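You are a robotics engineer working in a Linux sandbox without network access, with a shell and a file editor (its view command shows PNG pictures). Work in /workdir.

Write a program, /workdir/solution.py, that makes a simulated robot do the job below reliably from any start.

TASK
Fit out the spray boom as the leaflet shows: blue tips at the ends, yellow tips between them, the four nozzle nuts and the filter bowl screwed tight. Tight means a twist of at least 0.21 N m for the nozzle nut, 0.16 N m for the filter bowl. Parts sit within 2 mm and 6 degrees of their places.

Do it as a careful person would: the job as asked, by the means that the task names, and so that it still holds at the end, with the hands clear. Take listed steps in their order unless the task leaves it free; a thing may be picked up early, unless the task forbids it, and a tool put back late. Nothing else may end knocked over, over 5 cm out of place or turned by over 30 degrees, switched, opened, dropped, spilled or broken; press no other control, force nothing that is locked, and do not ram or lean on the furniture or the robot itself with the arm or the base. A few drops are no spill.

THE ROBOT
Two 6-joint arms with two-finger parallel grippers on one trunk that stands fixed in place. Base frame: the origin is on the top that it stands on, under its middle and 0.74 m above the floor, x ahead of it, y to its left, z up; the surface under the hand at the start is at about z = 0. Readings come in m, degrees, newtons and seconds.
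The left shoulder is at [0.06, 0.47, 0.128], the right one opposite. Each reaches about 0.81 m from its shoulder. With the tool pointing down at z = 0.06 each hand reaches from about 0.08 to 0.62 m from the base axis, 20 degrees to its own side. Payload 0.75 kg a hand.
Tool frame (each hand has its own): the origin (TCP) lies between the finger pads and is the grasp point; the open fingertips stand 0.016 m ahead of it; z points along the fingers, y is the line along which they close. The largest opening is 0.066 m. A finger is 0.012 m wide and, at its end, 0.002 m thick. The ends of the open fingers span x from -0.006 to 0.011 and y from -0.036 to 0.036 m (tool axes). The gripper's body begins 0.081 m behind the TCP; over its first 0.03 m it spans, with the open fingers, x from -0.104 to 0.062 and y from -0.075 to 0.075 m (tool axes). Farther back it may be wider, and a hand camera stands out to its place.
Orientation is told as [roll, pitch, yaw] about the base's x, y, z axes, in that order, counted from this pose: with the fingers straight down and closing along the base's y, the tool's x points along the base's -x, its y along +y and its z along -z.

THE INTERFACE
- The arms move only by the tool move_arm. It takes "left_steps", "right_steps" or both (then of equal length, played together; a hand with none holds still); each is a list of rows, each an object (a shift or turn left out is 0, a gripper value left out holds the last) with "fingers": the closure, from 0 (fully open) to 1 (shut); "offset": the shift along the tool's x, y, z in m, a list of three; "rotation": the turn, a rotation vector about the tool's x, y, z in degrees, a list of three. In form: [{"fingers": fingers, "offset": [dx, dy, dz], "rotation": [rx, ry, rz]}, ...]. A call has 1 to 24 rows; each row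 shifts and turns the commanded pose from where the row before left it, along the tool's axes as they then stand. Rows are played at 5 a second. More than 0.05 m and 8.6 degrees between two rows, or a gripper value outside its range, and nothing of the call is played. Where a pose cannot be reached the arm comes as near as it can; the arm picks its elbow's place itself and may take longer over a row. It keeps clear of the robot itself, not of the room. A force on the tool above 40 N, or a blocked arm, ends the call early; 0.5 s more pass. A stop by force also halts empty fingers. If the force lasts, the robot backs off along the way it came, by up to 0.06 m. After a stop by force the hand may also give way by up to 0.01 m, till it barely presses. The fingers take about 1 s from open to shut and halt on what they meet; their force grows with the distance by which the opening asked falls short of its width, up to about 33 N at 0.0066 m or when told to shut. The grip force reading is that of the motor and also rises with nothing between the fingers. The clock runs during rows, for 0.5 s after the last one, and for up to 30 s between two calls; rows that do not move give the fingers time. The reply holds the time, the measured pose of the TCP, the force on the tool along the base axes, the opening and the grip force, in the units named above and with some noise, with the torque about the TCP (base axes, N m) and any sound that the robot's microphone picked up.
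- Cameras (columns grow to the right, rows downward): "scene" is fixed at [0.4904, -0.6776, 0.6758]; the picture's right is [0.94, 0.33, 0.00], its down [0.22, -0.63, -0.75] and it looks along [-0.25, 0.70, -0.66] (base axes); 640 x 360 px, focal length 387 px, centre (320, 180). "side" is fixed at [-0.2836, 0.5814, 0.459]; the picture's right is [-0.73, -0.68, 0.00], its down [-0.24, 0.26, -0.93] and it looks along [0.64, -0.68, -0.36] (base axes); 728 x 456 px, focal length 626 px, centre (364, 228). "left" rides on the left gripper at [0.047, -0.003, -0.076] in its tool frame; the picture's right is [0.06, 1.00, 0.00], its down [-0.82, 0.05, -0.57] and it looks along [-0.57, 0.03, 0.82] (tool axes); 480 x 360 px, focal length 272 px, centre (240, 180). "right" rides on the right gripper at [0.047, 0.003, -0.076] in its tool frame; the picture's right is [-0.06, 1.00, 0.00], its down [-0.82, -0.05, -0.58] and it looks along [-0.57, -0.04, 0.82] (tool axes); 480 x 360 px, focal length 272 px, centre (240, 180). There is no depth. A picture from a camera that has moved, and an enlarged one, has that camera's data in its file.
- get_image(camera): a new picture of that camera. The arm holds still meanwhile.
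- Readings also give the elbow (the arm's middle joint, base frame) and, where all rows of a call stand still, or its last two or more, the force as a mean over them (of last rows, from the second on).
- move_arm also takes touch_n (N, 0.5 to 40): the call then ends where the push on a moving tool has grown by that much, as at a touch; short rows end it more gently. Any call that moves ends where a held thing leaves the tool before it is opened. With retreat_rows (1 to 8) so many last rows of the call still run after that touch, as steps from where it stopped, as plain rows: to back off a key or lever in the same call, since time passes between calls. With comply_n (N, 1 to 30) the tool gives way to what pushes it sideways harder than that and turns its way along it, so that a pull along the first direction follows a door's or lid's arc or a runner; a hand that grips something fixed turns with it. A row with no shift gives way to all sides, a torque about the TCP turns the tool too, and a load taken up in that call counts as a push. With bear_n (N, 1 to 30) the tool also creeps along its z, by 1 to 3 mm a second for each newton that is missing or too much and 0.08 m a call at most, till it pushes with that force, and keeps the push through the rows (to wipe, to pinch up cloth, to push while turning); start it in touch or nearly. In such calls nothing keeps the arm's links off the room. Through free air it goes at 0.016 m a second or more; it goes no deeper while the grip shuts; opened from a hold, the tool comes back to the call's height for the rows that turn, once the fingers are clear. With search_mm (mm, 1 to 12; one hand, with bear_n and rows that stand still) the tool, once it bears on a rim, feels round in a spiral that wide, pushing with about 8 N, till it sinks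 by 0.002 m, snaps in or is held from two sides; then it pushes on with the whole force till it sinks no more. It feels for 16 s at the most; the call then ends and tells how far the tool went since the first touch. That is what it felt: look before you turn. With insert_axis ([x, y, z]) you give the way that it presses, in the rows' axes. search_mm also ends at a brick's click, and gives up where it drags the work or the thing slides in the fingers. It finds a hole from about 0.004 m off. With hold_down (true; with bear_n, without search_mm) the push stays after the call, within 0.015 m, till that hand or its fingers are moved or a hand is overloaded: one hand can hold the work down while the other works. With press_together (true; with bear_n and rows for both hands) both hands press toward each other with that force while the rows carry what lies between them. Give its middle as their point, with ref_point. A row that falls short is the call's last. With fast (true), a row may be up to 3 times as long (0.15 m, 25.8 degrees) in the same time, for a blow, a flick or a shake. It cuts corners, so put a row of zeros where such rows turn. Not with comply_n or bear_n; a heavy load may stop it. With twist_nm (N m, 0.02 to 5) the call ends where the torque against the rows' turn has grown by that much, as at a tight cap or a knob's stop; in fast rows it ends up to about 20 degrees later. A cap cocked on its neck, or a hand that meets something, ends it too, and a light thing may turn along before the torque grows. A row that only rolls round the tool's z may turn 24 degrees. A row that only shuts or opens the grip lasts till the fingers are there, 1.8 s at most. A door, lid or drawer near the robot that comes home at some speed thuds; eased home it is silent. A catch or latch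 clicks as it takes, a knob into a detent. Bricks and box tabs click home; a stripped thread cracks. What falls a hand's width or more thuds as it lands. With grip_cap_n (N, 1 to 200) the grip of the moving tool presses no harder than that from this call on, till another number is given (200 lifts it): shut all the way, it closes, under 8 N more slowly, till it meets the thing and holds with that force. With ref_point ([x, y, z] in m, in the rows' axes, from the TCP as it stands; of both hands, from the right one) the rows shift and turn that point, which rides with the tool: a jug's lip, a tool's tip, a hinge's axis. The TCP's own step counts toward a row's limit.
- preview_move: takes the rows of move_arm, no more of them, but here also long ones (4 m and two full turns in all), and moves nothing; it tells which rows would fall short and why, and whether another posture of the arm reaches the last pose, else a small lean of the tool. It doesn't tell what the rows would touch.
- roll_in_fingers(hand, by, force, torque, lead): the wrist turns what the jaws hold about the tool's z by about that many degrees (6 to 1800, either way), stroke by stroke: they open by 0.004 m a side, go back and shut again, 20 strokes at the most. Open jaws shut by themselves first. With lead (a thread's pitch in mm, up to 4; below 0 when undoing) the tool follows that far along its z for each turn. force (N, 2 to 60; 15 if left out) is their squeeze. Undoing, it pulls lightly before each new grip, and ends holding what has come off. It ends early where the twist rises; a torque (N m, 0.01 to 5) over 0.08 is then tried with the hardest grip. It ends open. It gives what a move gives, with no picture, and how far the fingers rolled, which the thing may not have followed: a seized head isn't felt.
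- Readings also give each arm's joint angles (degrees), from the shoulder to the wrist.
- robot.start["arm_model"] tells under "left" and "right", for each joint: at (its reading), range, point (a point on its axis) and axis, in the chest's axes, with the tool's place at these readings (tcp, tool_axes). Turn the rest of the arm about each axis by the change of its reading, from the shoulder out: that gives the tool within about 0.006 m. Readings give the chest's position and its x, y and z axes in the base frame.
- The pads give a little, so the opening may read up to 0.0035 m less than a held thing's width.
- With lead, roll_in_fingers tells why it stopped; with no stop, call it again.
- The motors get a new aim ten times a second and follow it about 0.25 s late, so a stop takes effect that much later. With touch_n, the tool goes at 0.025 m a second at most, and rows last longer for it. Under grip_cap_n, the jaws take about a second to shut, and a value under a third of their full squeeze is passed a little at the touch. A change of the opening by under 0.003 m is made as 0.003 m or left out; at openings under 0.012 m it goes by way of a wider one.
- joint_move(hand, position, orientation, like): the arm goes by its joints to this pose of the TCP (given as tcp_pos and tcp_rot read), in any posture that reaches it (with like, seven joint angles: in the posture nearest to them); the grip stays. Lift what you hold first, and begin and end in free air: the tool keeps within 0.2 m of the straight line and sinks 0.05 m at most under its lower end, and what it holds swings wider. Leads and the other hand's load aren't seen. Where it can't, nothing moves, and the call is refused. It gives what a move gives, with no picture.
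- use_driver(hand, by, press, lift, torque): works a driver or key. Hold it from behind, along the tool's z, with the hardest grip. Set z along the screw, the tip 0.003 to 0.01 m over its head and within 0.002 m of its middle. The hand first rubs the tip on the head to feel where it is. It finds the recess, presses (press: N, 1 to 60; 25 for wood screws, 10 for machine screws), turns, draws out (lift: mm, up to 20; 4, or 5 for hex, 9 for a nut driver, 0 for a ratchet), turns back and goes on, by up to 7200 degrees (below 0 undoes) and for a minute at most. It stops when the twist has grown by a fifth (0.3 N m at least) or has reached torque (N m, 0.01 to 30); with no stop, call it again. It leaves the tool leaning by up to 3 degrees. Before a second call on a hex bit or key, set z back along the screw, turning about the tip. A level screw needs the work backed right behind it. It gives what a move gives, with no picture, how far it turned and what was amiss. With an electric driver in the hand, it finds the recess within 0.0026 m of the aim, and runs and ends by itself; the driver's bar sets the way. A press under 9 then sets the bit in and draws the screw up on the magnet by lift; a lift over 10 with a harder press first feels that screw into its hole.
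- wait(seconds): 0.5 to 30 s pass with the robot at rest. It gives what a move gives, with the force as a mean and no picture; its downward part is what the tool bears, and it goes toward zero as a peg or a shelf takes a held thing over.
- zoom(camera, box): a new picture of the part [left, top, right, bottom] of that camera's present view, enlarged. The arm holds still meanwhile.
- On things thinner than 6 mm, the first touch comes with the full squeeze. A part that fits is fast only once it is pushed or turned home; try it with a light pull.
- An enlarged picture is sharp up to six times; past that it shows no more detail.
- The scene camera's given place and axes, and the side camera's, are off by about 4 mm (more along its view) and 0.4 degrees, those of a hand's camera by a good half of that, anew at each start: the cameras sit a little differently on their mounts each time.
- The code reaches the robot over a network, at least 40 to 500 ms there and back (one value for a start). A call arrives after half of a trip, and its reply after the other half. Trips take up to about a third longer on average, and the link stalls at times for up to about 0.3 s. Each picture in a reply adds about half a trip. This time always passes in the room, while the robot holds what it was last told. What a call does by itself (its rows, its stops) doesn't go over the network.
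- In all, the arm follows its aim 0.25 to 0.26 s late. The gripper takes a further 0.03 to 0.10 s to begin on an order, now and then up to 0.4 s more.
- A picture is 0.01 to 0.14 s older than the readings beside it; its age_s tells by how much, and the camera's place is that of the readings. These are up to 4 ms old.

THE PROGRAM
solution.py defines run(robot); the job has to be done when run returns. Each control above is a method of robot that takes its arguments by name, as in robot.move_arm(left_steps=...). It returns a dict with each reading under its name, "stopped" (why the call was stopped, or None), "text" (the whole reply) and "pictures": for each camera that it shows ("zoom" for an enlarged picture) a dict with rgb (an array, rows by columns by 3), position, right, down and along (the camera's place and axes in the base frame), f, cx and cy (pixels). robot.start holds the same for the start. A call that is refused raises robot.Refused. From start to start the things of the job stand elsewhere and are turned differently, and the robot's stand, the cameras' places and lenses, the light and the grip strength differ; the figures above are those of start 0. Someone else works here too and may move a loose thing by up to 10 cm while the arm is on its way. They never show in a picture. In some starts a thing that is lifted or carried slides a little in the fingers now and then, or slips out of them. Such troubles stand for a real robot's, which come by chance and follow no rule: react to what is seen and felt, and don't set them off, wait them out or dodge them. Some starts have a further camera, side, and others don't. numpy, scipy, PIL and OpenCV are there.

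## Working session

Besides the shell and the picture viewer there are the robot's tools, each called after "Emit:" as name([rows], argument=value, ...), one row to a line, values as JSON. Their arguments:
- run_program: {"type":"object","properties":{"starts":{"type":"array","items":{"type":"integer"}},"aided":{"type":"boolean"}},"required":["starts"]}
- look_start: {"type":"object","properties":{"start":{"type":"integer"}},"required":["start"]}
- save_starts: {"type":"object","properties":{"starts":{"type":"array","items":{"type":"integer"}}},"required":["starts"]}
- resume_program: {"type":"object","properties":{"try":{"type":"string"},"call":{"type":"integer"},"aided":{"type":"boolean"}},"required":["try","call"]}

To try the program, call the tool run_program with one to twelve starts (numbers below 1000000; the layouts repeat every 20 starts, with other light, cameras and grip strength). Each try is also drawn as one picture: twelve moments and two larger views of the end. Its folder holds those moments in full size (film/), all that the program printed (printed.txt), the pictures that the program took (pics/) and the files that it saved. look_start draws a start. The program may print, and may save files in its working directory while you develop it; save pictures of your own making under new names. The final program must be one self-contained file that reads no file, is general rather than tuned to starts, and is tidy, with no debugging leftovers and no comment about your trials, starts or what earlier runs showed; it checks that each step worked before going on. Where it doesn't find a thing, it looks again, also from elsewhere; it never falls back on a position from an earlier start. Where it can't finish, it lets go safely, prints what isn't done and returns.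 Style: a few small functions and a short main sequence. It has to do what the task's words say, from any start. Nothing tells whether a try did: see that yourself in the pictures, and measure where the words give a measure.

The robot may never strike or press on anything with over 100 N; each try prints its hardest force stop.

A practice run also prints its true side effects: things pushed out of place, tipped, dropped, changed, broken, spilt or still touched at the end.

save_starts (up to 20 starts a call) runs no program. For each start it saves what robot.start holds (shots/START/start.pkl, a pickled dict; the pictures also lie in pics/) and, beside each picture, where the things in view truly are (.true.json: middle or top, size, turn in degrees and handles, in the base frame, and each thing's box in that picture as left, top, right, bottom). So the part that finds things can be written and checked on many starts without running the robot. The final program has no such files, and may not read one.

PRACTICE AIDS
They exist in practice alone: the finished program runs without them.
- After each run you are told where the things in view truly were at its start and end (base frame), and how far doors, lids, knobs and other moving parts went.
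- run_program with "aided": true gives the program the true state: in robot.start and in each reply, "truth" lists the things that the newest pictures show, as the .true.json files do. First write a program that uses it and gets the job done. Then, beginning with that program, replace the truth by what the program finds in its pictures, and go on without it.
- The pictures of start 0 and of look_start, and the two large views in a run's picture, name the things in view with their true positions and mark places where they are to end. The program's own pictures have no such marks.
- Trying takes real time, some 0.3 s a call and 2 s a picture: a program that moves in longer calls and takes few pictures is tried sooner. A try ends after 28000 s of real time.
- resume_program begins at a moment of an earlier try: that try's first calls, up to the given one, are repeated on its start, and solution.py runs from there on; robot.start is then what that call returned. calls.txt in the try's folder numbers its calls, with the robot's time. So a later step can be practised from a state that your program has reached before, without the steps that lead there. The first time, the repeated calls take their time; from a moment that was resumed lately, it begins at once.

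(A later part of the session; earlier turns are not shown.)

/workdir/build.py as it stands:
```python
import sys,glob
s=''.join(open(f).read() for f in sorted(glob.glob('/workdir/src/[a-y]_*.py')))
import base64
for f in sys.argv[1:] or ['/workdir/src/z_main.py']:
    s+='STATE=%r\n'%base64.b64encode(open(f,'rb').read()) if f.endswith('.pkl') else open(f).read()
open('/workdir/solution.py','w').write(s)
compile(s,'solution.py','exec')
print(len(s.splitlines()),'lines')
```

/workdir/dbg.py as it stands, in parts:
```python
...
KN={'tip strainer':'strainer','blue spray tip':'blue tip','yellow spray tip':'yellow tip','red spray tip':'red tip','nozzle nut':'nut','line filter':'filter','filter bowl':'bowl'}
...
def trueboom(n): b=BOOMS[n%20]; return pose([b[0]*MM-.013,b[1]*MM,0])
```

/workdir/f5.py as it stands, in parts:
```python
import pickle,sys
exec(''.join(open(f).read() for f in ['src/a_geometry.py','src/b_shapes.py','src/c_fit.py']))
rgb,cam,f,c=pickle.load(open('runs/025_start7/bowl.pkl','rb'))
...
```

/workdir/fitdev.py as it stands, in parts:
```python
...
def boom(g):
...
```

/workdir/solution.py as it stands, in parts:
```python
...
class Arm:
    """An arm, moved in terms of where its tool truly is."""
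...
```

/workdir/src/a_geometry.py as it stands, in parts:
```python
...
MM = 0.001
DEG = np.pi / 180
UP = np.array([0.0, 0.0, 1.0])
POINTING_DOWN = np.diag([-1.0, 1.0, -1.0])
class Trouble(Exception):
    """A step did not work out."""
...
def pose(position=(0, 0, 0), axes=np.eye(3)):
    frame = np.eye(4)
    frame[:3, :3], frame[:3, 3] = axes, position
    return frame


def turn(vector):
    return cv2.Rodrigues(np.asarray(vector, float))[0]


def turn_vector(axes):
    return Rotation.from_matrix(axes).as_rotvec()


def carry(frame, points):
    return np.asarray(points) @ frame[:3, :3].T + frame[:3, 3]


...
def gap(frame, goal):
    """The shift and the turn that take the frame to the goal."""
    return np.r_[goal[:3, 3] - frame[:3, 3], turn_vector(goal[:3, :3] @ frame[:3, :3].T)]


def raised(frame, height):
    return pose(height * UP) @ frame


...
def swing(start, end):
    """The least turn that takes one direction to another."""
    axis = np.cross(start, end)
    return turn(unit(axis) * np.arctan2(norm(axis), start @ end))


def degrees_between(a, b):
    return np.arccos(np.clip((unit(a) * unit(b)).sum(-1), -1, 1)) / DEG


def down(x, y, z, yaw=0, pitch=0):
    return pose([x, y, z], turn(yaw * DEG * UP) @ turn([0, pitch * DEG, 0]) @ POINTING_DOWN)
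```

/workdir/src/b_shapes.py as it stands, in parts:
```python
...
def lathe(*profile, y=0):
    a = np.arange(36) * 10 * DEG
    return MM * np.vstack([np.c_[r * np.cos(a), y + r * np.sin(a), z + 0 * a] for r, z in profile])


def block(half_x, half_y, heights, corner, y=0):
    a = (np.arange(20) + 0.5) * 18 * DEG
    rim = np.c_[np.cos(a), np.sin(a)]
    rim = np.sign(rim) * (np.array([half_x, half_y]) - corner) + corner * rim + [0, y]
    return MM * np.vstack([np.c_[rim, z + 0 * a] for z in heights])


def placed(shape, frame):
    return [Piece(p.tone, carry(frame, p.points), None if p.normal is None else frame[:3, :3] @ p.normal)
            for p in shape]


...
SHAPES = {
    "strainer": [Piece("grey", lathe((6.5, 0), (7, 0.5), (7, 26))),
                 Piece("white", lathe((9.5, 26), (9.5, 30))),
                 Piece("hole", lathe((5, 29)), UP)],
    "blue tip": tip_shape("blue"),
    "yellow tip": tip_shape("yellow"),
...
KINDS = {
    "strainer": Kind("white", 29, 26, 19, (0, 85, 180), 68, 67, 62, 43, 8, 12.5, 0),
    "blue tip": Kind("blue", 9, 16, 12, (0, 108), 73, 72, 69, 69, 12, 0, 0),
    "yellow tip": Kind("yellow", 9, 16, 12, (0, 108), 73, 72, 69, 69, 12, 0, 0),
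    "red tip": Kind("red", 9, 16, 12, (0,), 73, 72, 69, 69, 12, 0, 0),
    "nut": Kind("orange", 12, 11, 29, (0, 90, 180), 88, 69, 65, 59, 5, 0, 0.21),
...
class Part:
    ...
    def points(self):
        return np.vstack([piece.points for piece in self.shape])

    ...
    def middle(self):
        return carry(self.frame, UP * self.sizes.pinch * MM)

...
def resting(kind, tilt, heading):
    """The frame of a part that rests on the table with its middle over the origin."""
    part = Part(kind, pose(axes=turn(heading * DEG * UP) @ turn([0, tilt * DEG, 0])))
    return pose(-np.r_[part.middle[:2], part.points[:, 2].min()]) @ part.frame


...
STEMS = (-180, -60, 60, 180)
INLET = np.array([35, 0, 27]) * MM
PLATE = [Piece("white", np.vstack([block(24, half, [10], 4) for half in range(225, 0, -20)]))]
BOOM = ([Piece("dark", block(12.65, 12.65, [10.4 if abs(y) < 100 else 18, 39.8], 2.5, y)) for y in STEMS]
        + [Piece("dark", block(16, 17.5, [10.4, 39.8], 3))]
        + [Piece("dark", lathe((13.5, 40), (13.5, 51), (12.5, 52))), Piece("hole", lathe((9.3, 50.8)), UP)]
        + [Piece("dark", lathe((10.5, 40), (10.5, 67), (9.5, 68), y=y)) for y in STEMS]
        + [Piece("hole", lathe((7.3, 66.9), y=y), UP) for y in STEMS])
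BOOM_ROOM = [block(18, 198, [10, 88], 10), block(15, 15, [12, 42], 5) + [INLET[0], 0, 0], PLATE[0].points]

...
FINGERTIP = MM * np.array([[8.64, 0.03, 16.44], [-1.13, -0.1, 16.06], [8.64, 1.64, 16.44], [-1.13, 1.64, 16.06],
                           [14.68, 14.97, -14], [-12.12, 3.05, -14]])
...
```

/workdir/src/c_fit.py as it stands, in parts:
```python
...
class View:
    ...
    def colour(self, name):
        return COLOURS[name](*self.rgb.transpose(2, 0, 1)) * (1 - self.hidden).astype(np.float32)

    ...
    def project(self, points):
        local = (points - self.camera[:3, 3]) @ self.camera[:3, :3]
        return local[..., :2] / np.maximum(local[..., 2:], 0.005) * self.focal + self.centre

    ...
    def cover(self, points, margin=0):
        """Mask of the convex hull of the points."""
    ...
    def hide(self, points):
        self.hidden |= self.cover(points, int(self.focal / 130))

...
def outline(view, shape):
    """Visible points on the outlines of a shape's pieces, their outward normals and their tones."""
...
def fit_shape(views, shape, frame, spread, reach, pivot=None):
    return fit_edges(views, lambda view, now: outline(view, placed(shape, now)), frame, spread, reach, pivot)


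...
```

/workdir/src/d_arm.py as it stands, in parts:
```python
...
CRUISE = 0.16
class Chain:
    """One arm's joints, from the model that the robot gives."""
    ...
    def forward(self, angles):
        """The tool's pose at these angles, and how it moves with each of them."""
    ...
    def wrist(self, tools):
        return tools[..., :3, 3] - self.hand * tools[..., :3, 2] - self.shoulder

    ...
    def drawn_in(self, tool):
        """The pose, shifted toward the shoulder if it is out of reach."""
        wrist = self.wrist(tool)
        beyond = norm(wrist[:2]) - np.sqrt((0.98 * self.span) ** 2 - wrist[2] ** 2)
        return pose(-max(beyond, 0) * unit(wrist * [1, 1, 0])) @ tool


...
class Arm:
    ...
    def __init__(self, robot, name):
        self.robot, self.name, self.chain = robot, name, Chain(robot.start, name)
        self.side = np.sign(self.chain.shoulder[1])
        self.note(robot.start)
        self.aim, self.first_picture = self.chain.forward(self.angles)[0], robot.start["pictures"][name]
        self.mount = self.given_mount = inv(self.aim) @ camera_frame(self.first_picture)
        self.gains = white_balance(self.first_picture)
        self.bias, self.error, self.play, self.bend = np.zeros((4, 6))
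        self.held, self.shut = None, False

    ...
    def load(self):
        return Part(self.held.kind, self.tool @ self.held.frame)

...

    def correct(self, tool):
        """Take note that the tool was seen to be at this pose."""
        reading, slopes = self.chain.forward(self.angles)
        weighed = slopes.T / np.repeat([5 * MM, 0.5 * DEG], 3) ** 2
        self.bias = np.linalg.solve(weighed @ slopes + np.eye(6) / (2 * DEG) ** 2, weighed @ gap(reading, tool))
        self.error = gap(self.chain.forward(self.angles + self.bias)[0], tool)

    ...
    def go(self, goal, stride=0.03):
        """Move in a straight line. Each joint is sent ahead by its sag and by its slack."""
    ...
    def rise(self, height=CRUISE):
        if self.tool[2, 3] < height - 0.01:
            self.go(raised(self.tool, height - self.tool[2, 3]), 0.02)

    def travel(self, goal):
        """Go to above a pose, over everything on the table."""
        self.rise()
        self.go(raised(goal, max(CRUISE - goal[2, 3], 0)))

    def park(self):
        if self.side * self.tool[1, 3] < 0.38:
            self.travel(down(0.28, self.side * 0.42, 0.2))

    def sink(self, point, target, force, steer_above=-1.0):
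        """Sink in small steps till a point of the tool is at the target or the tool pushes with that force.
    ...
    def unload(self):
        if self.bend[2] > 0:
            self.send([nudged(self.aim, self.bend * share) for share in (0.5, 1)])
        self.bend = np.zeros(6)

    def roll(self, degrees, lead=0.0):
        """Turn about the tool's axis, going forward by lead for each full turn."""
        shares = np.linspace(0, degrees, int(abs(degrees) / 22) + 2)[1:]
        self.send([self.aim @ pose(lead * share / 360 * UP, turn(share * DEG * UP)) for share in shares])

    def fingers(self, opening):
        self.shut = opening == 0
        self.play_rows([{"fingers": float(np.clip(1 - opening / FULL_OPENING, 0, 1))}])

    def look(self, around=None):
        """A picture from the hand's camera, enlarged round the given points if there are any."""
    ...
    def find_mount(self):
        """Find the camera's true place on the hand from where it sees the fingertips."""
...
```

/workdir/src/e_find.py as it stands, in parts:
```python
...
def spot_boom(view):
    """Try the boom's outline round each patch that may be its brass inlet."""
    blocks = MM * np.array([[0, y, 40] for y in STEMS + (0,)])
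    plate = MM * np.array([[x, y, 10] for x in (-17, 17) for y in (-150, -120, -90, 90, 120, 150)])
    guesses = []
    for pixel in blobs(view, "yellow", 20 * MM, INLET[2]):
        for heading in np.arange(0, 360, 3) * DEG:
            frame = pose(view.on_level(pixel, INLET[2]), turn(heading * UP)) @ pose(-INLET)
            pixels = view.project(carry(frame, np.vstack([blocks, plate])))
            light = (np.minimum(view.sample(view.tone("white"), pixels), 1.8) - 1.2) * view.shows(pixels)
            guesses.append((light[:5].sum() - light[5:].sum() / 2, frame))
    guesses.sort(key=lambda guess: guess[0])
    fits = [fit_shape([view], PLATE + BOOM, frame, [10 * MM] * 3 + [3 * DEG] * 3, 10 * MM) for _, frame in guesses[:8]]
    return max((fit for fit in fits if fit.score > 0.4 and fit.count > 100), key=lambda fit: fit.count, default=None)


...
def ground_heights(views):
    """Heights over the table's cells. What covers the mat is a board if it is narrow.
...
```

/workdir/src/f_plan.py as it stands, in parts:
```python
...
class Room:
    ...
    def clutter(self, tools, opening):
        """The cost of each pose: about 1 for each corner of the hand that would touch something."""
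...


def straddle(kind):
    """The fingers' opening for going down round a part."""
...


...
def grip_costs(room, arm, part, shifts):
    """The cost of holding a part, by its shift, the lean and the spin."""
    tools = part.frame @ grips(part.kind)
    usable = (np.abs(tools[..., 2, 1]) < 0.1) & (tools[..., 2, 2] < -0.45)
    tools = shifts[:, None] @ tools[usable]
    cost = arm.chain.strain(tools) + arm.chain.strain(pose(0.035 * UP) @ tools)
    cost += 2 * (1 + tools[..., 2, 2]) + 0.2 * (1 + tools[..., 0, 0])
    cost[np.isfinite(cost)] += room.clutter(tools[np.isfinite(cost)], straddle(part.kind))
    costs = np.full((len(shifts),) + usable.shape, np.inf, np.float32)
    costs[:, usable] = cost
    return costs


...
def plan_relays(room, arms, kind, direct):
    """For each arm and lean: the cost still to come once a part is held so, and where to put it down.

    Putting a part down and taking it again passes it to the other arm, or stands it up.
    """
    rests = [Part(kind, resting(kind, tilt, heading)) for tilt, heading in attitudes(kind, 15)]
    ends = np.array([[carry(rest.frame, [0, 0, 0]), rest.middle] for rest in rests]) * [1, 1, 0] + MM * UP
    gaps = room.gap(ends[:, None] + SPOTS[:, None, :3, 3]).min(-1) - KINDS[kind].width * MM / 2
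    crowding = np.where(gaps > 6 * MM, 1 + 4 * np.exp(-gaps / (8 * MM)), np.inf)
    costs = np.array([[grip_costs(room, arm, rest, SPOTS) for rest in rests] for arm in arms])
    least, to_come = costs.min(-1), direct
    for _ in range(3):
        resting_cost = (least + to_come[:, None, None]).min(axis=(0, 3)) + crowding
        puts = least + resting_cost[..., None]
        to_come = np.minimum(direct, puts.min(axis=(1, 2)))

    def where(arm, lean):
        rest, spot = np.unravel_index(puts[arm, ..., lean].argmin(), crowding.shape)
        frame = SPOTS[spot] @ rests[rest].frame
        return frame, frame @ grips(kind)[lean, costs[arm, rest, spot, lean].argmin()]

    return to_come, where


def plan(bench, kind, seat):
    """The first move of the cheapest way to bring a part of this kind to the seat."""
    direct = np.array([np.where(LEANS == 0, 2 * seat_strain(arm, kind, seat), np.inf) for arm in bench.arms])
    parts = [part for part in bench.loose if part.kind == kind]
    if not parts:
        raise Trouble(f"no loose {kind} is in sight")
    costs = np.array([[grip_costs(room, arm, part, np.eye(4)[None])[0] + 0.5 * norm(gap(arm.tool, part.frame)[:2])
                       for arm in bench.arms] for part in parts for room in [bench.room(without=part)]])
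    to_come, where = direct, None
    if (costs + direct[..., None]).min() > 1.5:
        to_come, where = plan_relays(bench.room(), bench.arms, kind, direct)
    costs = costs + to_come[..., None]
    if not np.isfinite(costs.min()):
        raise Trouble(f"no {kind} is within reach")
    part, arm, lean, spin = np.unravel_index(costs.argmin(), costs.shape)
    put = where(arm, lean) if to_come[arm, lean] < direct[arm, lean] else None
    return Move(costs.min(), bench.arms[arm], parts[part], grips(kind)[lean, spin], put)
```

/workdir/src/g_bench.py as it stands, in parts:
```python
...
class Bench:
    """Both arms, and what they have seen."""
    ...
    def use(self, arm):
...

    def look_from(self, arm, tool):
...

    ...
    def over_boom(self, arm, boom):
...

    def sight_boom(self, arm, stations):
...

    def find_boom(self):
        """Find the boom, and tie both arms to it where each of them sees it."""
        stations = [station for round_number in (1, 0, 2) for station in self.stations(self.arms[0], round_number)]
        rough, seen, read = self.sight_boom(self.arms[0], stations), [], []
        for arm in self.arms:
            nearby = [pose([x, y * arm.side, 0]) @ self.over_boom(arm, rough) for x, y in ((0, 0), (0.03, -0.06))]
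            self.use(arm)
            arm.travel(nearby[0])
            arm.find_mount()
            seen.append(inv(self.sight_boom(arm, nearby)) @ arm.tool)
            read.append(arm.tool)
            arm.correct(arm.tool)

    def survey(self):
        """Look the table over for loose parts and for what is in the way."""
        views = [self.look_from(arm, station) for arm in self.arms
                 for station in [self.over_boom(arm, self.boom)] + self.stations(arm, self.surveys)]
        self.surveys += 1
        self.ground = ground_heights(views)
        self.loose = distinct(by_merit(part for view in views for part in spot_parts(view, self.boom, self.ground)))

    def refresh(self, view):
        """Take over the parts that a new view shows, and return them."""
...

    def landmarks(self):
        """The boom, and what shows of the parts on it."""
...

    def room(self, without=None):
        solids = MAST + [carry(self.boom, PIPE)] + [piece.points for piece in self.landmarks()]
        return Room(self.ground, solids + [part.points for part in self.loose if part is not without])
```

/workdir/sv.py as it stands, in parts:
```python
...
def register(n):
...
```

```bash
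cd /workdir && python3 - <<'E'
s=open('src/g_bench.py').read()
a=s.index('    def find_boom'); b=s.index('    def survey')
s=s[:a]+'''    def find_boom(self):
        """Find the boom, and tie both arms to it where each of them sees it."""
        stations = [station for round_number in (1, 0, 2) for station in self.stations(self.arms[0], round_number)]
        rough, sightings = self.sight_boom(self.arms[0], stations), []
        for arm in self.arms:
            stations = [pose([x, y * arm.side, 0]) @ self.over_boom(arm, rough) for x, y in ((0, 0), (0.03, -0.07))]
            self.use(arm)
            arm.travel(stations[0])
            arm.find_mount()
            sightings.append((inv(self.sight_boom(arm, stations)) @ arm.tool, arm.tool, arm.angles))
        on_boom, on_table, angles = zip(*sightings)
        self.boom = level_match(on_boom, on_table)
        for arm, tool, joints in zip(self.arms, on_boom, angles):
            arm.correct(self.boom @ tool, joints)

'''+s[b:]+'\n\n'
open('src/g_bench.py','w').write(s)
s=open('src/a_geometry.py').read()
s=s.replace('''def down(''','''def level_match(frames, others):
    """The shift and turn along the table that take some frames nearest to others."""
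    ends = [[0, -0.07, 0], [0, 0.07, 0]]
    a, b = (np.vstack([carry(frame, ends) for frame in group]) * [1, 1, 0] for group in (frames, others))
    spin = turn(np.angle(np.vdot((a - a.mean(0)) @ [1, 1j, 0], (b - b.mean(0)) @ [1, 1j, 0])) * UP)
    return pose(b.mean(0) - spin @ a.mean(0), spin)


def down(''')
open('src/a_geometry.py','w').write(s)
s=open('src/d_arm.py').read()
s=s.replace('''    def correct(self, tool):
        """Take note that the tool was seen to be at this pose."""
        reading, slopes = self.chain.forward(self.angles)''','''    def correct(self, tool, angles):
        """Take note that the tool was seen to be at this pose when the joints read these angles."""
        reading, slopes = self.chain.forward(angles)''').replace("gap(self.chain.forward(self.angles + self.bias)[0], tool)","gap(self.chain.forward(angles + self.bias)[0], tool)")
open('src/d_arm.py','w').write(s)
s=open('src/b_shapes.py').read()
s=s.replace('''BOOM_ROOM = [block(18, 198, [10, 88], 10), block(15, 15, [12, 42], 5) + [INLET[0], 0, 0], PLATE[0].points]''','''PIPES = [block(13, 193, [10, 40], 5), block(15, 12, [10, 40], 5) + INLET * [1, 0, 0]]
BOOM_ROOM = PIPES + [block(18, 198, [10, 88], 10), PLATE[0].points]''')
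open('src/b_shapes.py','w').write(s)
s=open('src/g_bench.py').read()
s=s.replace("MAST + [carry(self.boom, PIPE)] + [","MAST + [carry(self.boom, points) for points in PIPES] + [")
open('src/g_bench.py','w').write(s)
s=open('src/e_find.py').read()
s=s.replace('''    fits = [fit_shape([view], PLATE + BOOM, frame, [10 * MM] * 3 + [3 * DEG] * 3, 10 * MM) for _, frame in guesses[:8]]
''','''    spread = [10 * MM] * 3 + [3 * DEG] * 3
    fits = [fit_shape([view], PLATE + BOOM, frame, spread, 10 * MM) for _, frame in guesses[:8]]
    fits = [fit_shape([view], PLATE + BOOM, fit.frame, spread, 3 * MM) for fit in fits]
''')
open('src/e_find.py','w').write(s)
E
cat > src/h_skills.py <<'E'
# ---------------------------------------------------------------- taking parts and putting them down

def check_hold(arm, view, reach):
    """Fit the held part in the picture; a fit that is no clear gain leaves the hold as it was."""
    view = copy(view)
    view.camera, shape = arm.mount, SHAPES[arm.held.kind]
    spread = np.array([2 * MM, 1.5 * MM, 2.5 * MM, DEG, 4 * DEG, 0])
    old, new = (fit_shape([view], shape, arm.held.frame, share * spread, reach, PAD * UP) for share in (0, 1))
    best = new if new.count > 1.15 * old.count else old
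    if best.score < 0.3 or arm.opening < 5 * MM:
        raise Trouble(f"the {arm.held.kind} is not in the fingers as it should be")
    arm.held.frame = best.frame


def hide_load(arm, view):
    for piece in arm.load.shape:
        view.hide(piece.points)
    return view


def carrying(arm, frame, axes):
    """The tool's pose that brings the held part to the frame, turned as little as may be from these axes."""
    axes = swing(axes @ arm.held.frame[:3, 2], frame[:3, 2]) @ axes
    return pose(frame[:3, 3] - axes @ arm.held.frame[:3, 3], axes)


def pick(bench, arm, part, grip):
    """Close in on a part by sight, take it, and see how it sits in the fingers."""
    arm.travel(part.frame @ grip)
    arm.fingers(straddle(part.kind))
    clear = part.points[:, 2].max() - carry(part.frame @ grip, FINGERTIP)[:, 2].min()
    for lift, reach in ((0.032, 12 * MM), (0.012, 3 * MM)):
        arm.go(raised(part.frame @ grip, clear + lift), 0.015)
        spread = [0.01, 0.01, 0.005, 0, 0, 0.15 * (1 < part.tilt < 179)]
        fit = fit_shape([arm.look(part.points)], SHAPES[part.kind], part.frame, spread, reach, part.middle)
        if fit.score < 0.3:
            arm.rise()
            return False
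        part.frame = fit.frame
    arm.go(raised(part.frame @ grip, 0.008), 0.008)
    arm.sink(np.zeros(3), (part.frame @ grip)[:3, 3], 6)
    arm.unload()
    arm.fingers(0)
    arm.held, arm.origin = Part(part.kind, inv(arm.tool) @ part.frame), (part.frame, arm.tool)
    bench.loose.remove(part)
    arm.go(raised(arm.tool, 0.03), 0.008)
    check_hold(arm, arm.look(arm.load.points), 3 * MM)
    return True


def let_go(arm):
    arm.unload()
    arm.held = None
    arm.fingers(max(arm.opening, 0.012) + 0.014)


def set_down(bench, arm, frame, tool):
    """Put the held part on the table, feeling for it."""
    arm.travel(tool)
    arm.go(raised(carrying(arm, frame, tool[:3, :3]), 0.03), 0.015)
    arm.go(raised(carrying(arm, frame, tool[:3, :3]), 0.012), 0.008)
    arm.sink(arm.held.frame[:3, 3], raised(frame, -0.012)[:3, 3], 5, frame[2, 3] + 4 * MM)
    bench.loose.append(Part(arm.held.kind, frame))
    let_go(arm)
    arm.go(raised(arm.tool, 0.03), 0.008)


def is_free(bench, arm, frame):
    """Look whether the place for the held part is still bare."""
    arm.travel(down(*frame[:2, 3], CRUISE))
    view = hide_load(arm, arm.look())
    check_hold(arm, view, 4 * MM)
    return view.colour("mat")[view.cover(Part(arm.held.kind, frame).points) > 0].mean() > 0.7


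def fetch(bench, kind, seat):
    """Get a part of this kind straight into a hand that reaches the seat, and return that arm."""
    seen = []
    for _ in range(16):
        move = plan(bench, kind, seat)
        if move.part not in seen or move.arm is not arm:
            arm = move.arm
            bench.loose.remove(move.part)
            seen = bench.refresh(bench.look_from(arm, down(*move.part.middle[:2], CRUISE)))
        elif not pick(bench, arm, move.part, move.grip):
            seen = []
        elif move.put:
            set_down(bench, arm, *move.put)
        else:
            return arm
    raise Trouble(f"no {kind} could be taken")


# ---------------------------------------------------------------- fitting parts to the boom

STROKE = 150
PITCH = 2 * MM
FINGER_END = MM * np.array([3.75, 0, 16.3])


def localise(bench, arm, views, reach):
    """Correct the arm by where the pictures show the boom."""
    fit = fit_shape(views, bench.landmarks(), np.eye(4), [reach] * 3 + [3 * reach] * 3, reach, arm.tool[:3, 3])
    if fit.score < 0.3:
        raise Trouble("the boom is not where it was")
    arm.correct(inv(fit.frame) @ arm.tool, arm.angles)
    for view in views:
        view.camera = inv(fit.frame) @ view.camera


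def round_seat(seat):
    return carry(seat, lathe((14, 40), (14, 75)))


def insert(bench, arm, seat):
    """Steer the held part into its seat, and let go of it there."""
    kind, sizes = arm.held.kind, arm.held.sizes

    def at(height):
        return raised(seat, height * MM)

    arm.travel(carrying(arm, at(sizes.meets), POINTING_DOWN))
    for _ in range(4):
        arm.go(carrying(arm, at(sizes.meets + 28), POINTING_DOWN), 0.01)
        localise(bench, arm, [hide_load(arm, arm.look())], 7 * MM)
        arm.go(carrying(arm, at(sizes.meets + 16), POINTING_DOWN), 0.01)
        arm.sink(arm.held.frame[:3, 3], at(sizes.meets + 9)[:3, 3], 6)
        wide, near = arm.look(), arm.look(np.vstack([arm.load.points, round_seat(seat)]))
        check_hold(arm, near, 4 * MM)
        localise(bench, arm, [hide_load(arm, wide), hide_load(arm, near)], 2.5 * MM)
        if arm.load.tilt < 3:
            arm.sink(arm.held.frame[:3, 3], at(sizes.enters - 4)[:3, 3], sizes.push, sizes.guided * MM)
            if arm.load.frame[2, 3] < (sizes.enters + 2) * MM:
                return let_go(arm)
        arm.unload()
    raise Trouble(f"the {kind} does not go into its place")


def height_on_seat(bench, arm, kind, seat):
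    """Look how high a part's foot is on its seat, in mm. None if no such part is there."""
    sizes = KINDS[kind]
    tries = [Part(kind, raised(seat, height * MM)) for height in range(sizes.home, sizes.enters + 4, 3)]
    hover = down(*seat[:2, 3], tries[-1].points[:, 2].max() + 0.028)
    if norm(gap(arm.tool, hover)[:2]) > 0.01:
        arm.travel(hover)
    arm.go(hover, 0.01)
    views = [arm.look(), arm.look(np.vstack([tries[-1].points, round_seat(seat)]))]
    bare = [copy(view) for view in views]
    for view in bare:
        view.hidden = view.hidden | view.cover(np.vstack([tries[0].points, tries[-1].points]))
    localise(bench, arm, bare, 4 * MM)
    views[1].camera = bare[1].camera
    fit = max((fit_shape(views[1:], SHAPES[kind][not sizes.tight:], part.frame, [MM, MM, 3 * MM, 0, 0, 0], 2.5 * MM)
               for part in tries), key=lambda fit: fit.count)
    return fit.frame[2, 3] / MM if fit.score > 0.4 else None


def press_home(arm, part):
    """Press a part down with the fingertips."""
    top = carry(part.frame, [0, 0, 0])
    top[2] = part.points[:, 2].max()
    arm.fingers(part.sizes.press * MM)
    arm.go(down(*top + 0.008 * UP) @ pose(-FINGER_END), 0.008)
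    arm.sink(FINGER_END, top + (part.sizes.home * MM - part.frame[2, 3] - 3 * MM) * UP, 28, top[2] + MM)
    arm.unload()
    arm.go(raised(arm.tool, 0.015), 0.008)
    arm.fingers(straddle(part.kind))


def screw_tight(arm, part):
    """Turn a part down stroke by stroke till it takes the twist that it needs."""
    grip, opening = down(*part.middle + PAD * UP), (part.sizes.width + 12) * MM
    arm.fingers(opening)
    arm.go(raised(grip, 0.01), 0.008)
    arm.sink(np.zeros(3), grip[:3, 3], 6)
    arm.unload()
    twists, friction, turned = [0.06] * 8, 0.06, STROKE / 2
    for _ in range(13):
        arm.roll(-turned)
        arm.fingers(0)
        turned = 0
        while turned < STROKE:
            step = 3 if twists[-1] > friction + 0.11 else 12.5
            arm.roll(step, PITCH)
            turned += step
            twists.append(arm.twist)
            friction = np.median(twists)
            if max(np.mean(twists[-2:]) - 0.08, np.mean(twists[-8:]) - 0.02) - friction > part.sizes.tight:
                arm.fingers(opening)
                return arm.go(raised(arm.tool, 0.03), 0.008)
        arm.fingers(opening)
    raise Trouble(f"the {part.kind} does not get tight")


def secure(bench, arm, kind, seat):
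    """Press or screw home the part that is on the seat, and see that it is home."""
    sizes, screwed = KINDS[kind], False
    for _ in range(3):
        height = height_on_seat(bench, arm, kind, seat)
        if height is None:
            raise Trouble(f"the {kind} is not on its place")
        if height < sizes.home + 1.2 and screwed == bool(sizes.tight):
            return
        if sizes.tight:
            screw_tight(arm, Part(kind, raised(seat, height * MM)))
            screwed = True
        else:
            press_home(arm, Part(kind, raised(seat, height * MM)))
    raise Trouble(f"the {kind} does not go home")


E
cat > src/z_main.py <<'E'
# ---------------------------------------------------------------- the job

ENDS, INNER = (STEMS[0], STEMS[3]), STEMS[1:3]
STEPS = [(kind, y) for kind, places in (("strainer", ENDS + INNER), ("blue tip", ENDS), ("yellow tip", INNER),
                                        ("nut", ENDS + INNER), ("filter", [0]), ("bowl", [0])) for y in places]


def clear_hands(bench):
    """Put back what a hand still holds, let go of anything else, and rise."""
    for arm in bench.arms:
        for _ in range(2):
            try:
                if arm.held and arm.opening > 5 * MM:
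                    arm.unload()
                    set_down(bench, arm, *arm.origin)
                elif arm.shut:
                    let_go(arm)
                arm.rise()
                break
            except Trouble as trouble:
                print("While clearing the hands:", trouble)


def fit_part(bench, kind, y):
    """Fit one part, starting afresh from what can be seen whenever something goes wrong."""
    seat = bench.boom @ pose([0, y * MM, 0])
    nearest = min(bench.arms, key=lambda arm: norm(arm.chain.wrist(seat)))
    for attempt in range(6):
        try:
            arm = nearest
            if attempt:
                clear_hands(bench)
                bench.survey()
                bench.use(arm)
            if not attempt or height_on_seat(bench, arm, kind, seat) is None:
                arm = fetch(bench, kind, seat)
                insert(bench, arm, seat)
            secure(bench, arm, kind, seat)
            return bench.fitted.append(Part(kind, raised(seat, KINDS[kind].home * MM)))
        except Trouble as trouble:
            print(f"Fitting the {kind} at {y} mm: {trouble}")
    raise Trouble(f"the {kind} at {y} mm could not be fitted")


def run(robot):
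    bench = Bench(robot)
    try:
        bench.find_boom()
        bench.survey()
        for kind, y in STEPS:
            fit_part(bench, kind, y)
            print(f"Fitted the {kind} at {y} mm along the boom.")
        for arm in bench.arms:
            arm.park()
    except Trouble as trouble:
        clear_hands(bench)
        print(f"Stopped: {trouble}. Not done:", STEPS[len(bench.fitted):])
E
sed -i 's/self.held, self.shut = None, False/self.held, self.origin, self.shut = None, None, False/' src/d_arm.py
cat > plansim.py <<'E'
from sv import *
exec(open('src/z_main.py').read())
from lay import things
from multiprocessing import Pool
class Rob: pass
def one(n):
    views,st=register(100+n); s0=pickle.load(open(f'shots/{n}/start.pkl','rb')); r=Rob(); r.start=s0
    b=Bench(r); b.boom=pose([-.002,0,0])@trueboom(n); b.ground=ground_heights(views)
    m,out,_=pickle.load(open(glob.glob(f'runs/0*_start{100+n}/survey.pkl')[-1],'rb')); T=[]
    for t in st['truth']+[t for o in out for t in o['truth']]:
        if t['name'] in KN and not any(norm(np.array(t['centre'])-u['centre'])<.005 for u in T): T.append(t)
    for t in T:
        k=KN[t['name']]; p=Part(k,resting(k,92 if t['tilt']>45 else 0,t['yaw'] if t['tilt']>45 else 0)); c=(p.points.min(0)+p.points.max(0))/2
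        p.frame=pose([t['centre'][0]-c[0],t['centre'][1]-c[1],max(0,t['foot_top_z'][0])])@p.frame; b.loose.append(p)
    o=f'{n}:'; t0=time.time()
    for kind,y in STEPS:
        seat=b.boom@pose([0,y*MM,0])
        for i in range(5):
            try: mv=plan(b,kind,seat)
            except Trouble as e: o+=f' !!{e}'; break
            T=mv.part.frame@mv.grip; yp=lambda T:'%.0f/%.0f'%tuple(Rotation.from_matrix(T[:3,:3]@POINTING_DOWN).as_euler('ZYX',degrees=True)[:2])
            c=b.room(mv.part).clutter(T,straddle(kind)); b.loose.remove(mv.part)
            if mv.put or mv.cost>1.5 or c>.3: o+=f" {kind[:3]}{mv.arm.name[0].upper()}({T[0,3]:.2f},{T[1,3]:.2f} {yp(T)} c{c:.1f}"+(f">{mv.put[0][0,3]:.2f},{mv.put[0][1,3]:.2f} {yp(mv.put[1])} c{b.room().clutter(mv.put[1],straddle(kind)):.1f}" if mv.put else '')+')'
            if not mv.put: break
            b.loose.append(Part(kind,mv.put[0]))
        b.fitted.append(Part(kind,raised(seat,KINDS[kind].home*MM)))
    return o+f' [{time.time()-t0:.0f}s]'
if __name__=='__main__':
    for o in Pool(2).map(one,eval(sys.argv[1])): print(o)
E
time python3 plansim.py "range(20)"
```

```text
0: strL(0.35,0.10 0/0 c0.0>0.27,-0.00 15/0 c0.1) strL(0.44,0.04 0/-10 c0.1>0.27,-0.00 15/-10 c0.1) bluR(0.32,-0.36 0/0 c0.0>0.27,-0.00 -30/0 c0.1) nutL(0.30,0.31 45/0 c0.1>0.12,-0.08 -30/0 c0.1) nutR(0.39,0.03 30/-20 c0.3>0.10,-0.20 0/-20 c0.0) nutL(0.40,0.09 0/0 c0.4) bowR(0.40,-0.07 -24/-52 c0.2>0.30,-0.18 -45/40 c0.0) [10s]
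1: strL(0.20,0.25 0/0 c0.0>0.27,-0.00 -30/0 c0.0) bluR(0.33,-0.34 0/0 c0.0>0.27,-0.00 -30/0 c0.1) nutL(0.28,0.28 75/0 c0.1>0.12,-0.08 -30/0 c0.1) nutL(0.40,0.11 45/0 c0.3>0.12,-0.08 -30/0 c0.1) bowL(0.40,-0.04 -117/-52 c1.2>0.27,-0.00 30/40 c0.0) [8s]
2: bluR(0.19,-0.32 45/10 c0.1>0.30,0.02 -75/10 c0.0) nutL(0.29,0.09 -45/0 c0.2>0.30,-0.00 0/0 c0.0) bowR(0.28,-0.11 -38/-52 c0.2>0.20,-0.13 45/40 c0.0) [5s]
3: strL(0.16,0.33 -45/10 c0.1>0.10,0.20 -15/10 c0.0) bluR(0.26,-0.31 0/0 c0.0>0.25,-0.05 15/0 c0.0) nutL(0.38,0.26 30/-10 c0.2>0.25,-0.08 -45/-10 c0.1) bowR(0.31,-0.09 -98/32 c0.0>0.25,-0.13 120/-60 c0.1) [6s]
4: bluR(0.30,-0.34 15/0 c0.0>0.30,-0.03 15/0 c0.0) nutL(0.43,0.14 -15/-10 c0.1>0.32,-0.05 -30/-10 c0.1) [4s]
5: strL(0.15,0.24 0/0 c0.0>0.30,-0.00 0/0 c0.0) strL(0.15,0.32 -45/10 c0.1>0.10,0.20 0/10 c0.0) bluR(0.31,-0.34 0/0 c0.0>0.30,-0.00 0/0 c0.0) nutL(0.41,0.28 -30/0 c0.1>0.30,-0.03 0/0 c0.0) bowR(0.36,-0.14 166/-42 c0.6>0.42,-0.13 135/50 c0.1) [8s]
6: bluR(0.27,-0.31 15/0 c0.0>0.30,-0.00 0/0 c0.0) nutL(0.33,0.16 -15/0 c0.1>0.27,0.02 0/0 c0.0) nutL(0.38,0.15 -15/0 c0.4) [4s]
7: nutL(0.35,0.09 0/-20 c0.1>0.35,-0.08 -60/-20 c0.0) [3s]
8: bluR(0.31,-0.35 0/0 c0.0>0.32,-0.00 0/0 c0.0) nutL(0.36,0.15 15/-10 c0.2>0.35,-0.00 -15/-10 c0.0) [4s]
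9: strL(0.10,0.29 -90/10 c0.2>0.30,0.05 0/10 c0.0) bluR(0.34,-0.16 0/0 c0.0>0.30,-0.00 0/0 c0.0) nutL(0.40,0.21 -30/0 c0.0>0.30,-0.00 0/0 c0.0) [5s]
10: strL(0.23,0.30 15/-10 c0.0>0.30,-0.03 -15/-10 c0.0) bluR(0.29,-0.34 0/0 c0.0>0.30,-0.00 15/0 c0.0) nutL(0.39,0.08 15/0 c0.4>0.30,-0.03 0/0 c0.0) nutL(0.43,0.14 30/0 c0.4) nutL(0.50,0.24 30/0 c0.3>0.30,-0.03 0/0 c0.0) nutL(0.42,0.01 0/-10 c0.2>0.10,0.20 0/-10 c0.0) bowL(0.39,-0.10 -88/-52 c1.1>0.30,-0.03 45/40 c0.0) [9s]
11: strL(0.46,0.24 -30/0 c0.0>0.17,0.05 0/0 c0.0) bluR(0.35,-0.37 0/0 c0.0>0.17,0.05 0/0 c0.0) nutL(0.29,0.26 -30/0 c0.2>0.17,0.05 0/0 c0.0) nutL(0.45,0.14 -15/0 c0.3) nutR(0.46,-0.02 15/-20 c0.2>0.12,-0.20 0/-20 c0.0) nutL(0.46,0.05 -15/-10 c0.3>0.17,0.05 15/-10 c0.0) bowR(0.38,-0.12 78/32 c1.0>0.12,-0.20 0/-60 c0.0) [9s]
12: strL(0.25,0.24 0/-10 c0.0>0.32,-0.03 -15/-10 c0.0) nutL(0.34,0.04 -15/-10 c0.1>0.32,-0.03 -15/-10 c0.0) nutL(0.40,0.10 -15/0 c0.3) [4s]
13: bluR(0.21,-0.29 15/0 c0.0>0.30,-0.00 0/0 c0.0) nutL(0.28,0.09 0/0 c0.0>0.30,-0.00 0/0 c0.0) [4s]
14: strL(0.28,0.35 -15/0 c0.0>0.20,0.05 0/0 c0.0) bluR(0.30,-0.10 0/-10 c0.1>0.20,0.05 0/-10 c0.0) yelR(0.30,-0.15 0/-10 c0.1>0.20,0.07 30/-10 c0.0) nutL(0.27,0.27 -45/0 c0.2>0.20,0.05 0/0 c0.0) nutL(0.34,0.43 -60/0 c1.0) bowR(0.29,0.06 35/-18 c0.1>0.14,-0.22 30/-18 c0.0) bowR(0.18,-0.20 30/32 c0.1>0.20,0.07 135/-60 c0.1) [8s]
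15: strL(0.57,0.14 -30/-20 c0.1>0.17,-0.10 -30/-20 c0.0) bluR(0.37,-0.39 15/-10 c0.0>0.15,0.10 45/-10 c0.0) nutL(0.34,0.33 -90/-10 c0.1>0.15,-0.10 -45/-10 c0.0) nutL(0.49,0.12 -15/0 c0.6) bowR(0.39,-0.18 19/32 c0.9>0.10,-0.18 15/-60 c0.0) [6s]
16: strL(0.33,0.27 0/0 c0.0>0.30,-0.00 15/0 c0.0) bluR(0.25,-0.19 0/0 c0.0>0.30,-0.00 0/0 c0.0) yelR(0.31,-0.16 0/0 c0.0>0.30,-0.00 0/0 c0.0) nutL(0.47,0.25 30/0 c0.4) [5s]
17: strL(0.08,0.10 45/0 c0.6) bowR(0.35,-0.11 -49/-52 c0.1>0.25,-0.20 -30/40 c0.0) [3s]
18: strL(0.35,0.07 0/-10 c0.0>0.27,-0.05 -30/-10 c0.0) bluR(0.21,-0.31 30/0 c0.0>0.27,-0.03 0/0 c0.0) nutL(0.33,0.23 15/-10 c0.1>0.30,-0.05 -30/-10 c0.0) bowR(0.26,-0.14 -60/32 c0.1>0.32,-0.08 -30/-60 c0.0) [6s]
19: bluR(0.31,-0.18 0/0 c0.0>0.25,-0.03 -15/0 c0.0) nutL(0.35,0.23 -15/0 c0.1>0.25,-0.03 -15/0 c0.0) nutL(0.34,0.09 -30/0 c0.4) bowR(0.29,-0.06 1/-42 c1.3>0.27,-0.00 -75/50 c0.2) [5s]
real	1m0.240s
user	1m46.909s
sys	0m8.727s
```

```bash
cd /workdir && python3 - <<'E'
s=open('src/f_plan.py').read()
s=s.replace("np.where(gaps > 6 * MM, 1 + 4 *","np.where(gaps > 6 * MM, 2 + 4 *").replace(".min() > 1.5:",".min() > 2.5:")
s=s.replace("cost += 2 * (1 + tools[..., 2, 2]) + 0.2 * (1 + tools[..., 0, 0])","cost += np.radians(degrees_between(tools[..., :3, 2], -UP)) + 0.2 * (1 + tools[..., 0, 0])")
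open('src/f_plan.py','w').write(s)
E
cat > exp/dev.py <<'E'
import sys,pickle,traceback,functools
np.set_printoptions(linewidth=200,suppress=True,precision=1)
KN={'tip strainer':'strainer','blue spray tip':'blue tip','yellow spray tip':'yellow tip','red spray tip':'red tip','nozzle nut':'nut','line filter':'filter','filter bowl':'bowl'}
LOGF=open('log.txt','w'); NPIC=[0]; RB=[None]; BN=[None]
def log(*a): print(f'[{RB[0].n}]',*a,file=LOGF,flush=True)
_print=print
def print(*a,**k):
    _print(*a,**k)
    if 'file' not in k: _print(f'[{RB[0].n}] >>>',*a,file=LOGF,flush=True)
def show(view,shapes,txt=''):
    im=(255*(np.clip(view.rgb[:,:,::-1],0,255)/255.)**.7).astype(np.uint8).copy()
    for sh in shapes:
        for u in view.project(outline(view,sh)[0]): cv2.circle(im,tuple(np.round((u-.5)*16).astype(int)),11,(255,0,255),-1,cv2.LINE_AA,4)
    cv2.putText(im,f'{NPIC[0]} {txt}',(4,28),0,.45,(0,255,255),1)
    cv2.imwrite(f'd{NPIC[0]:03d}.jpg',im); NPIC[0]+=1; return f'd{NPIC[0]-1}'
class Counting:
    def __init__(s,r): s.r=r; s.n=0; s.start=r.start; s.Refused=r.Refused; s.truth=[]; s.last=None
    def __getattr__(s,k):
        def f(**kw):
            s.n+=1; r=getattr(s.r,k)(**kw)
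            if k=='move_arm':
                s.last=r
                for l in r['text'].splitlines():
                    if 'sound' in l.lower() or 'short' in l.lower(): log('TEXT',l[:200])
            if r.get('truth'): s.truth=r['truth']
            return r
        return f
def near_truth(kind,p):
    T=[t for t in RB[0].truth if KN.get(t['name'])==kind]
    if not T: return ''
    t=min(T,key=lambda t:norm(np.array(t['centre'])-p)); return f"truth {np.array(t['centre'][:2])*1000} foot {t['foot_top_z'][0]*1000:.0f} tilt {t['tilt']}"
def yp(T): return '%.0f/%.0f/%.0f'%tuple(Rotation.from_matrix(T[:3,:3]@POINTING_DOWN).as_euler('ZYX',degrees=True))
_fit_shape=fit_shape
def fit_shape(views,shape,frame,spread,reach,pivot=None):
    f=_fit_shape(views,shape,frame,spread,reach,pivot); fr=sys._getframe(1); who=fr.f_code.co_name
    if who in('pick','localise'):
        d=[show(v,[placed(shape,f.frame)],f'{who} {f.score:.2f}') for v in views]
        p=frame[:3,3] if pivot is None else pivot; g=gap(frame,f.frame); g[:3]=carry(f.frame@inv(frame),p)-p
        log('   fit',who,g[:3]*1000,g[3:]/DEG,f'{f.score:.2f}',f.count,*d,*((f.frame[:3,3]*1000,near_truth(fr.f_locals['part'].kind,f.frame[:3,3])) if who=='pick' else ()))
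    if who=='<genexpr>': RB[0].fits.append((f,views,shape))
    return f
def wrap(name,after=None,before=None,cls=None):
    f=getattr(cls,name) if cls else globals()[name]
    def g(*a,**k):
        if name in('check_hold','height_on_seat'): RB[0].fits=[]
        b=before(*a,**k) if before else None
        try: r=f(*a,**k)
        except Trouble:
            if name=='check_hold': after(None,b,*a,**k)
            raise
        if after: after(r,b,*a,**k)
        return r
    setattr(cls,name,g) if cls else globals().__setitem__(name,g)
def a_hold(r,b,arm,view,reach):
    (o,v,sh),(n,_,_)=RB[0].fits; h=arm.held.frame
    log('   hold',h[:3,3]*1000,'axis',h[:2,2]/DEG,'refit',(n.frame-o.frame)[:3,3]*1000,(n.frame-o.frame)[:2,2]/DEG,f'{o.score:.2f}/{o.count} {n.score:.2f}/{n.count} w{arm.opening*1000:.1f}',show(v[0],[placed(sh,h)],'hold'),'est',arm.load.frame[:3,3]*1000,f'{arm.load.tilt:.1f}',near_truth(arm.held.kind,arm.load.middle))
wrap('check_hold',a_hold)
def a_height(r,b,bench,arm,kind,seat):
    f,v,sh=max(RB[0].fits,key=lambda t:t[0].count)
    log('  height',kind,(f.frame-seat)[:3,3]*1000,f'{f.score:.2f}',show(v[0],[placed(sh,f.frame)],'height'),near_truth(kind,f.frame[:3,3]))
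wrap('height_on_seat',a_height)
wrap('sink',lambda r,b,arm,point,target,force,*a:log('   sink',f'{b[0]:.1f}->{carry(arm.tool,point)[2]*1000:.1f} (to {target[2]*1000:.1f})','off',(carry(arm.tool,point)-target)[:2]*1000,f'F {b[1]}->{arm.force} lim {force} bend {arm.bend[2]*1000:.1f} steps {RB[0].n-b[2]}',yp(arm.tool)),lambda arm,point,*a:(carry(arm.tool,point)[2]*1000,arm.force,RB[0].n),Arm)
def a_go(r,b,arm,goal,*a):
    g=gap(arm.tool,arm.chain.drawn_in(goal))
    if norm(g[:3])>.009 or norm(g[3:])>3*DEG: log('   go missed',goal[:3,3]*1000,yp(goal),g[:3]*1000,g[3:]/DEG)
wrap('go',a_go,None,Arm)
TW=[]
def a_roll(r,b,arm,deg,lead=0):
    if lead: TW.append(f"{'.' if deg<5 else ''}{arm.twist*100:.0f}"+(f"({turn_vector(arm.chain.forward(arm.angles)[0][:3,:3].T@arm.aim[:3,:3])[2]/DEG:.1f})" if arm.twist>.14 else ''))
wrap('roll',a_roll,None,Arm)
def b_fingers(arm,o):
    if TW: log('    twist',*TW,'at',arm.tool[:3,3]*1000,'F',RB[0].last[arm.name+'_wrist_force'],'w',arm.opening,'g',RB[0].last[arm.name+'_gripper_force']); TW.clear()
wrap('fingers',None,b_fingers,Arm)
wrap('plan',lambda m,b,bench,kind,seat:log(' plan',kind,m.arm.name,f'{m.cost:.1f}',m.part.middle*1000,f'tilt {m.part.tilt:.0f} merit {m.part.merit:.2f}',yp(m.part.frame@m.grip),*(('put',m.put[0][:3,3]*1000,yp(m.put[1])) if m.put else ())))
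def a_survey(r,b,bench):
    log('survey',len(bench.loose),'; '.join(f'{p.kind} {p.middle[0]*1000:.0f},{p.middle[1]*1000:.0f} {p.merit:.2f}'+(f' t{p.tilt:.0f}' if p.tilt>1 else '') for p in sorted(bench.loose,key=lambda p:p.kind)))
    cv2.imwrite(f'ground{bench.surveys}.png',cv2.applyColorMap(np.uint8(np.sqrt(bench.ground/.27)*255),cv2.COLORMAP_VIRIDIS)[::-1,::-1])
wrap('survey',a_survey,None,Bench)
wrap('find_boom',lambda r,b,bench:log('boom',bench.boom[:3,3]*1000,turn_vector(bench.boom[:3,:3])/DEG,[(a.bias/DEG,a.error[:3]*1000,(a.mount-a.given_mount)[:3,3]*1000) for a in bench.arms]),None,Bench)
def ckpt(bench,kind,y):
    d=dict(bench.__dict__); d['arms']=[{k:(v.__dict__ if k in('chain','held') and v else v) for k,v in a.__dict__.items() if k!='robot'} for a in bench.arms]
    for k in('loose','fitted'): d[k]=[p.__dict__ for p in d[k]]
    pickle.dump((RB[0].n,d),open(f'ck{RB[0].n}.pkl','wb')); log('=====',kind,y,'clock',RB[0].last['clock'] if RB[0].last else 0)
wrap('fit_part',None,ckpt)
def restore(robot):
    import base64
    robot.n,d=pickle.loads(base64.b64decode(STATE)); b=Bench.__new__(Bench); b.__dict__.update(d); b.arms=[]
    for k in('loose','fitted'): setattr(b,k,[Part(**p) for p in d[k]])
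    for x in d['arms']:
        a=Arm.__new__(Arm); a.__dict__.update(x); a.chain=Chain.__new__(Chain); a.chain.__dict__.update(x['chain']); a.robot=robot; b.arms.append(a)
    return b
_run=run
def run(robot):
    RB[0]=robot=Counting(robot); robot.fits=[]
    if 'STATE' in globals():
        b=restore(robot); g=globals(); g['Bench']=lambda r:b; b.find_boom=lambda:None; sv=b.survey
        def once(): del b.survey, b.find_boom
        b.survey=once; g['STEPS']=STEPS[len(b.fitted):][:g.get('NSTEPS',99)]
    if 'ONLY' in globals(): globals()['STEPS']=ONLY
    try: _run(robot)
    except Exception: log(traceback.format_exc()); raise
    log('end',robot.last['clock'])
E
python3 build.py src/z_main.py exp/dev.py
```

```text
1304 lines
```

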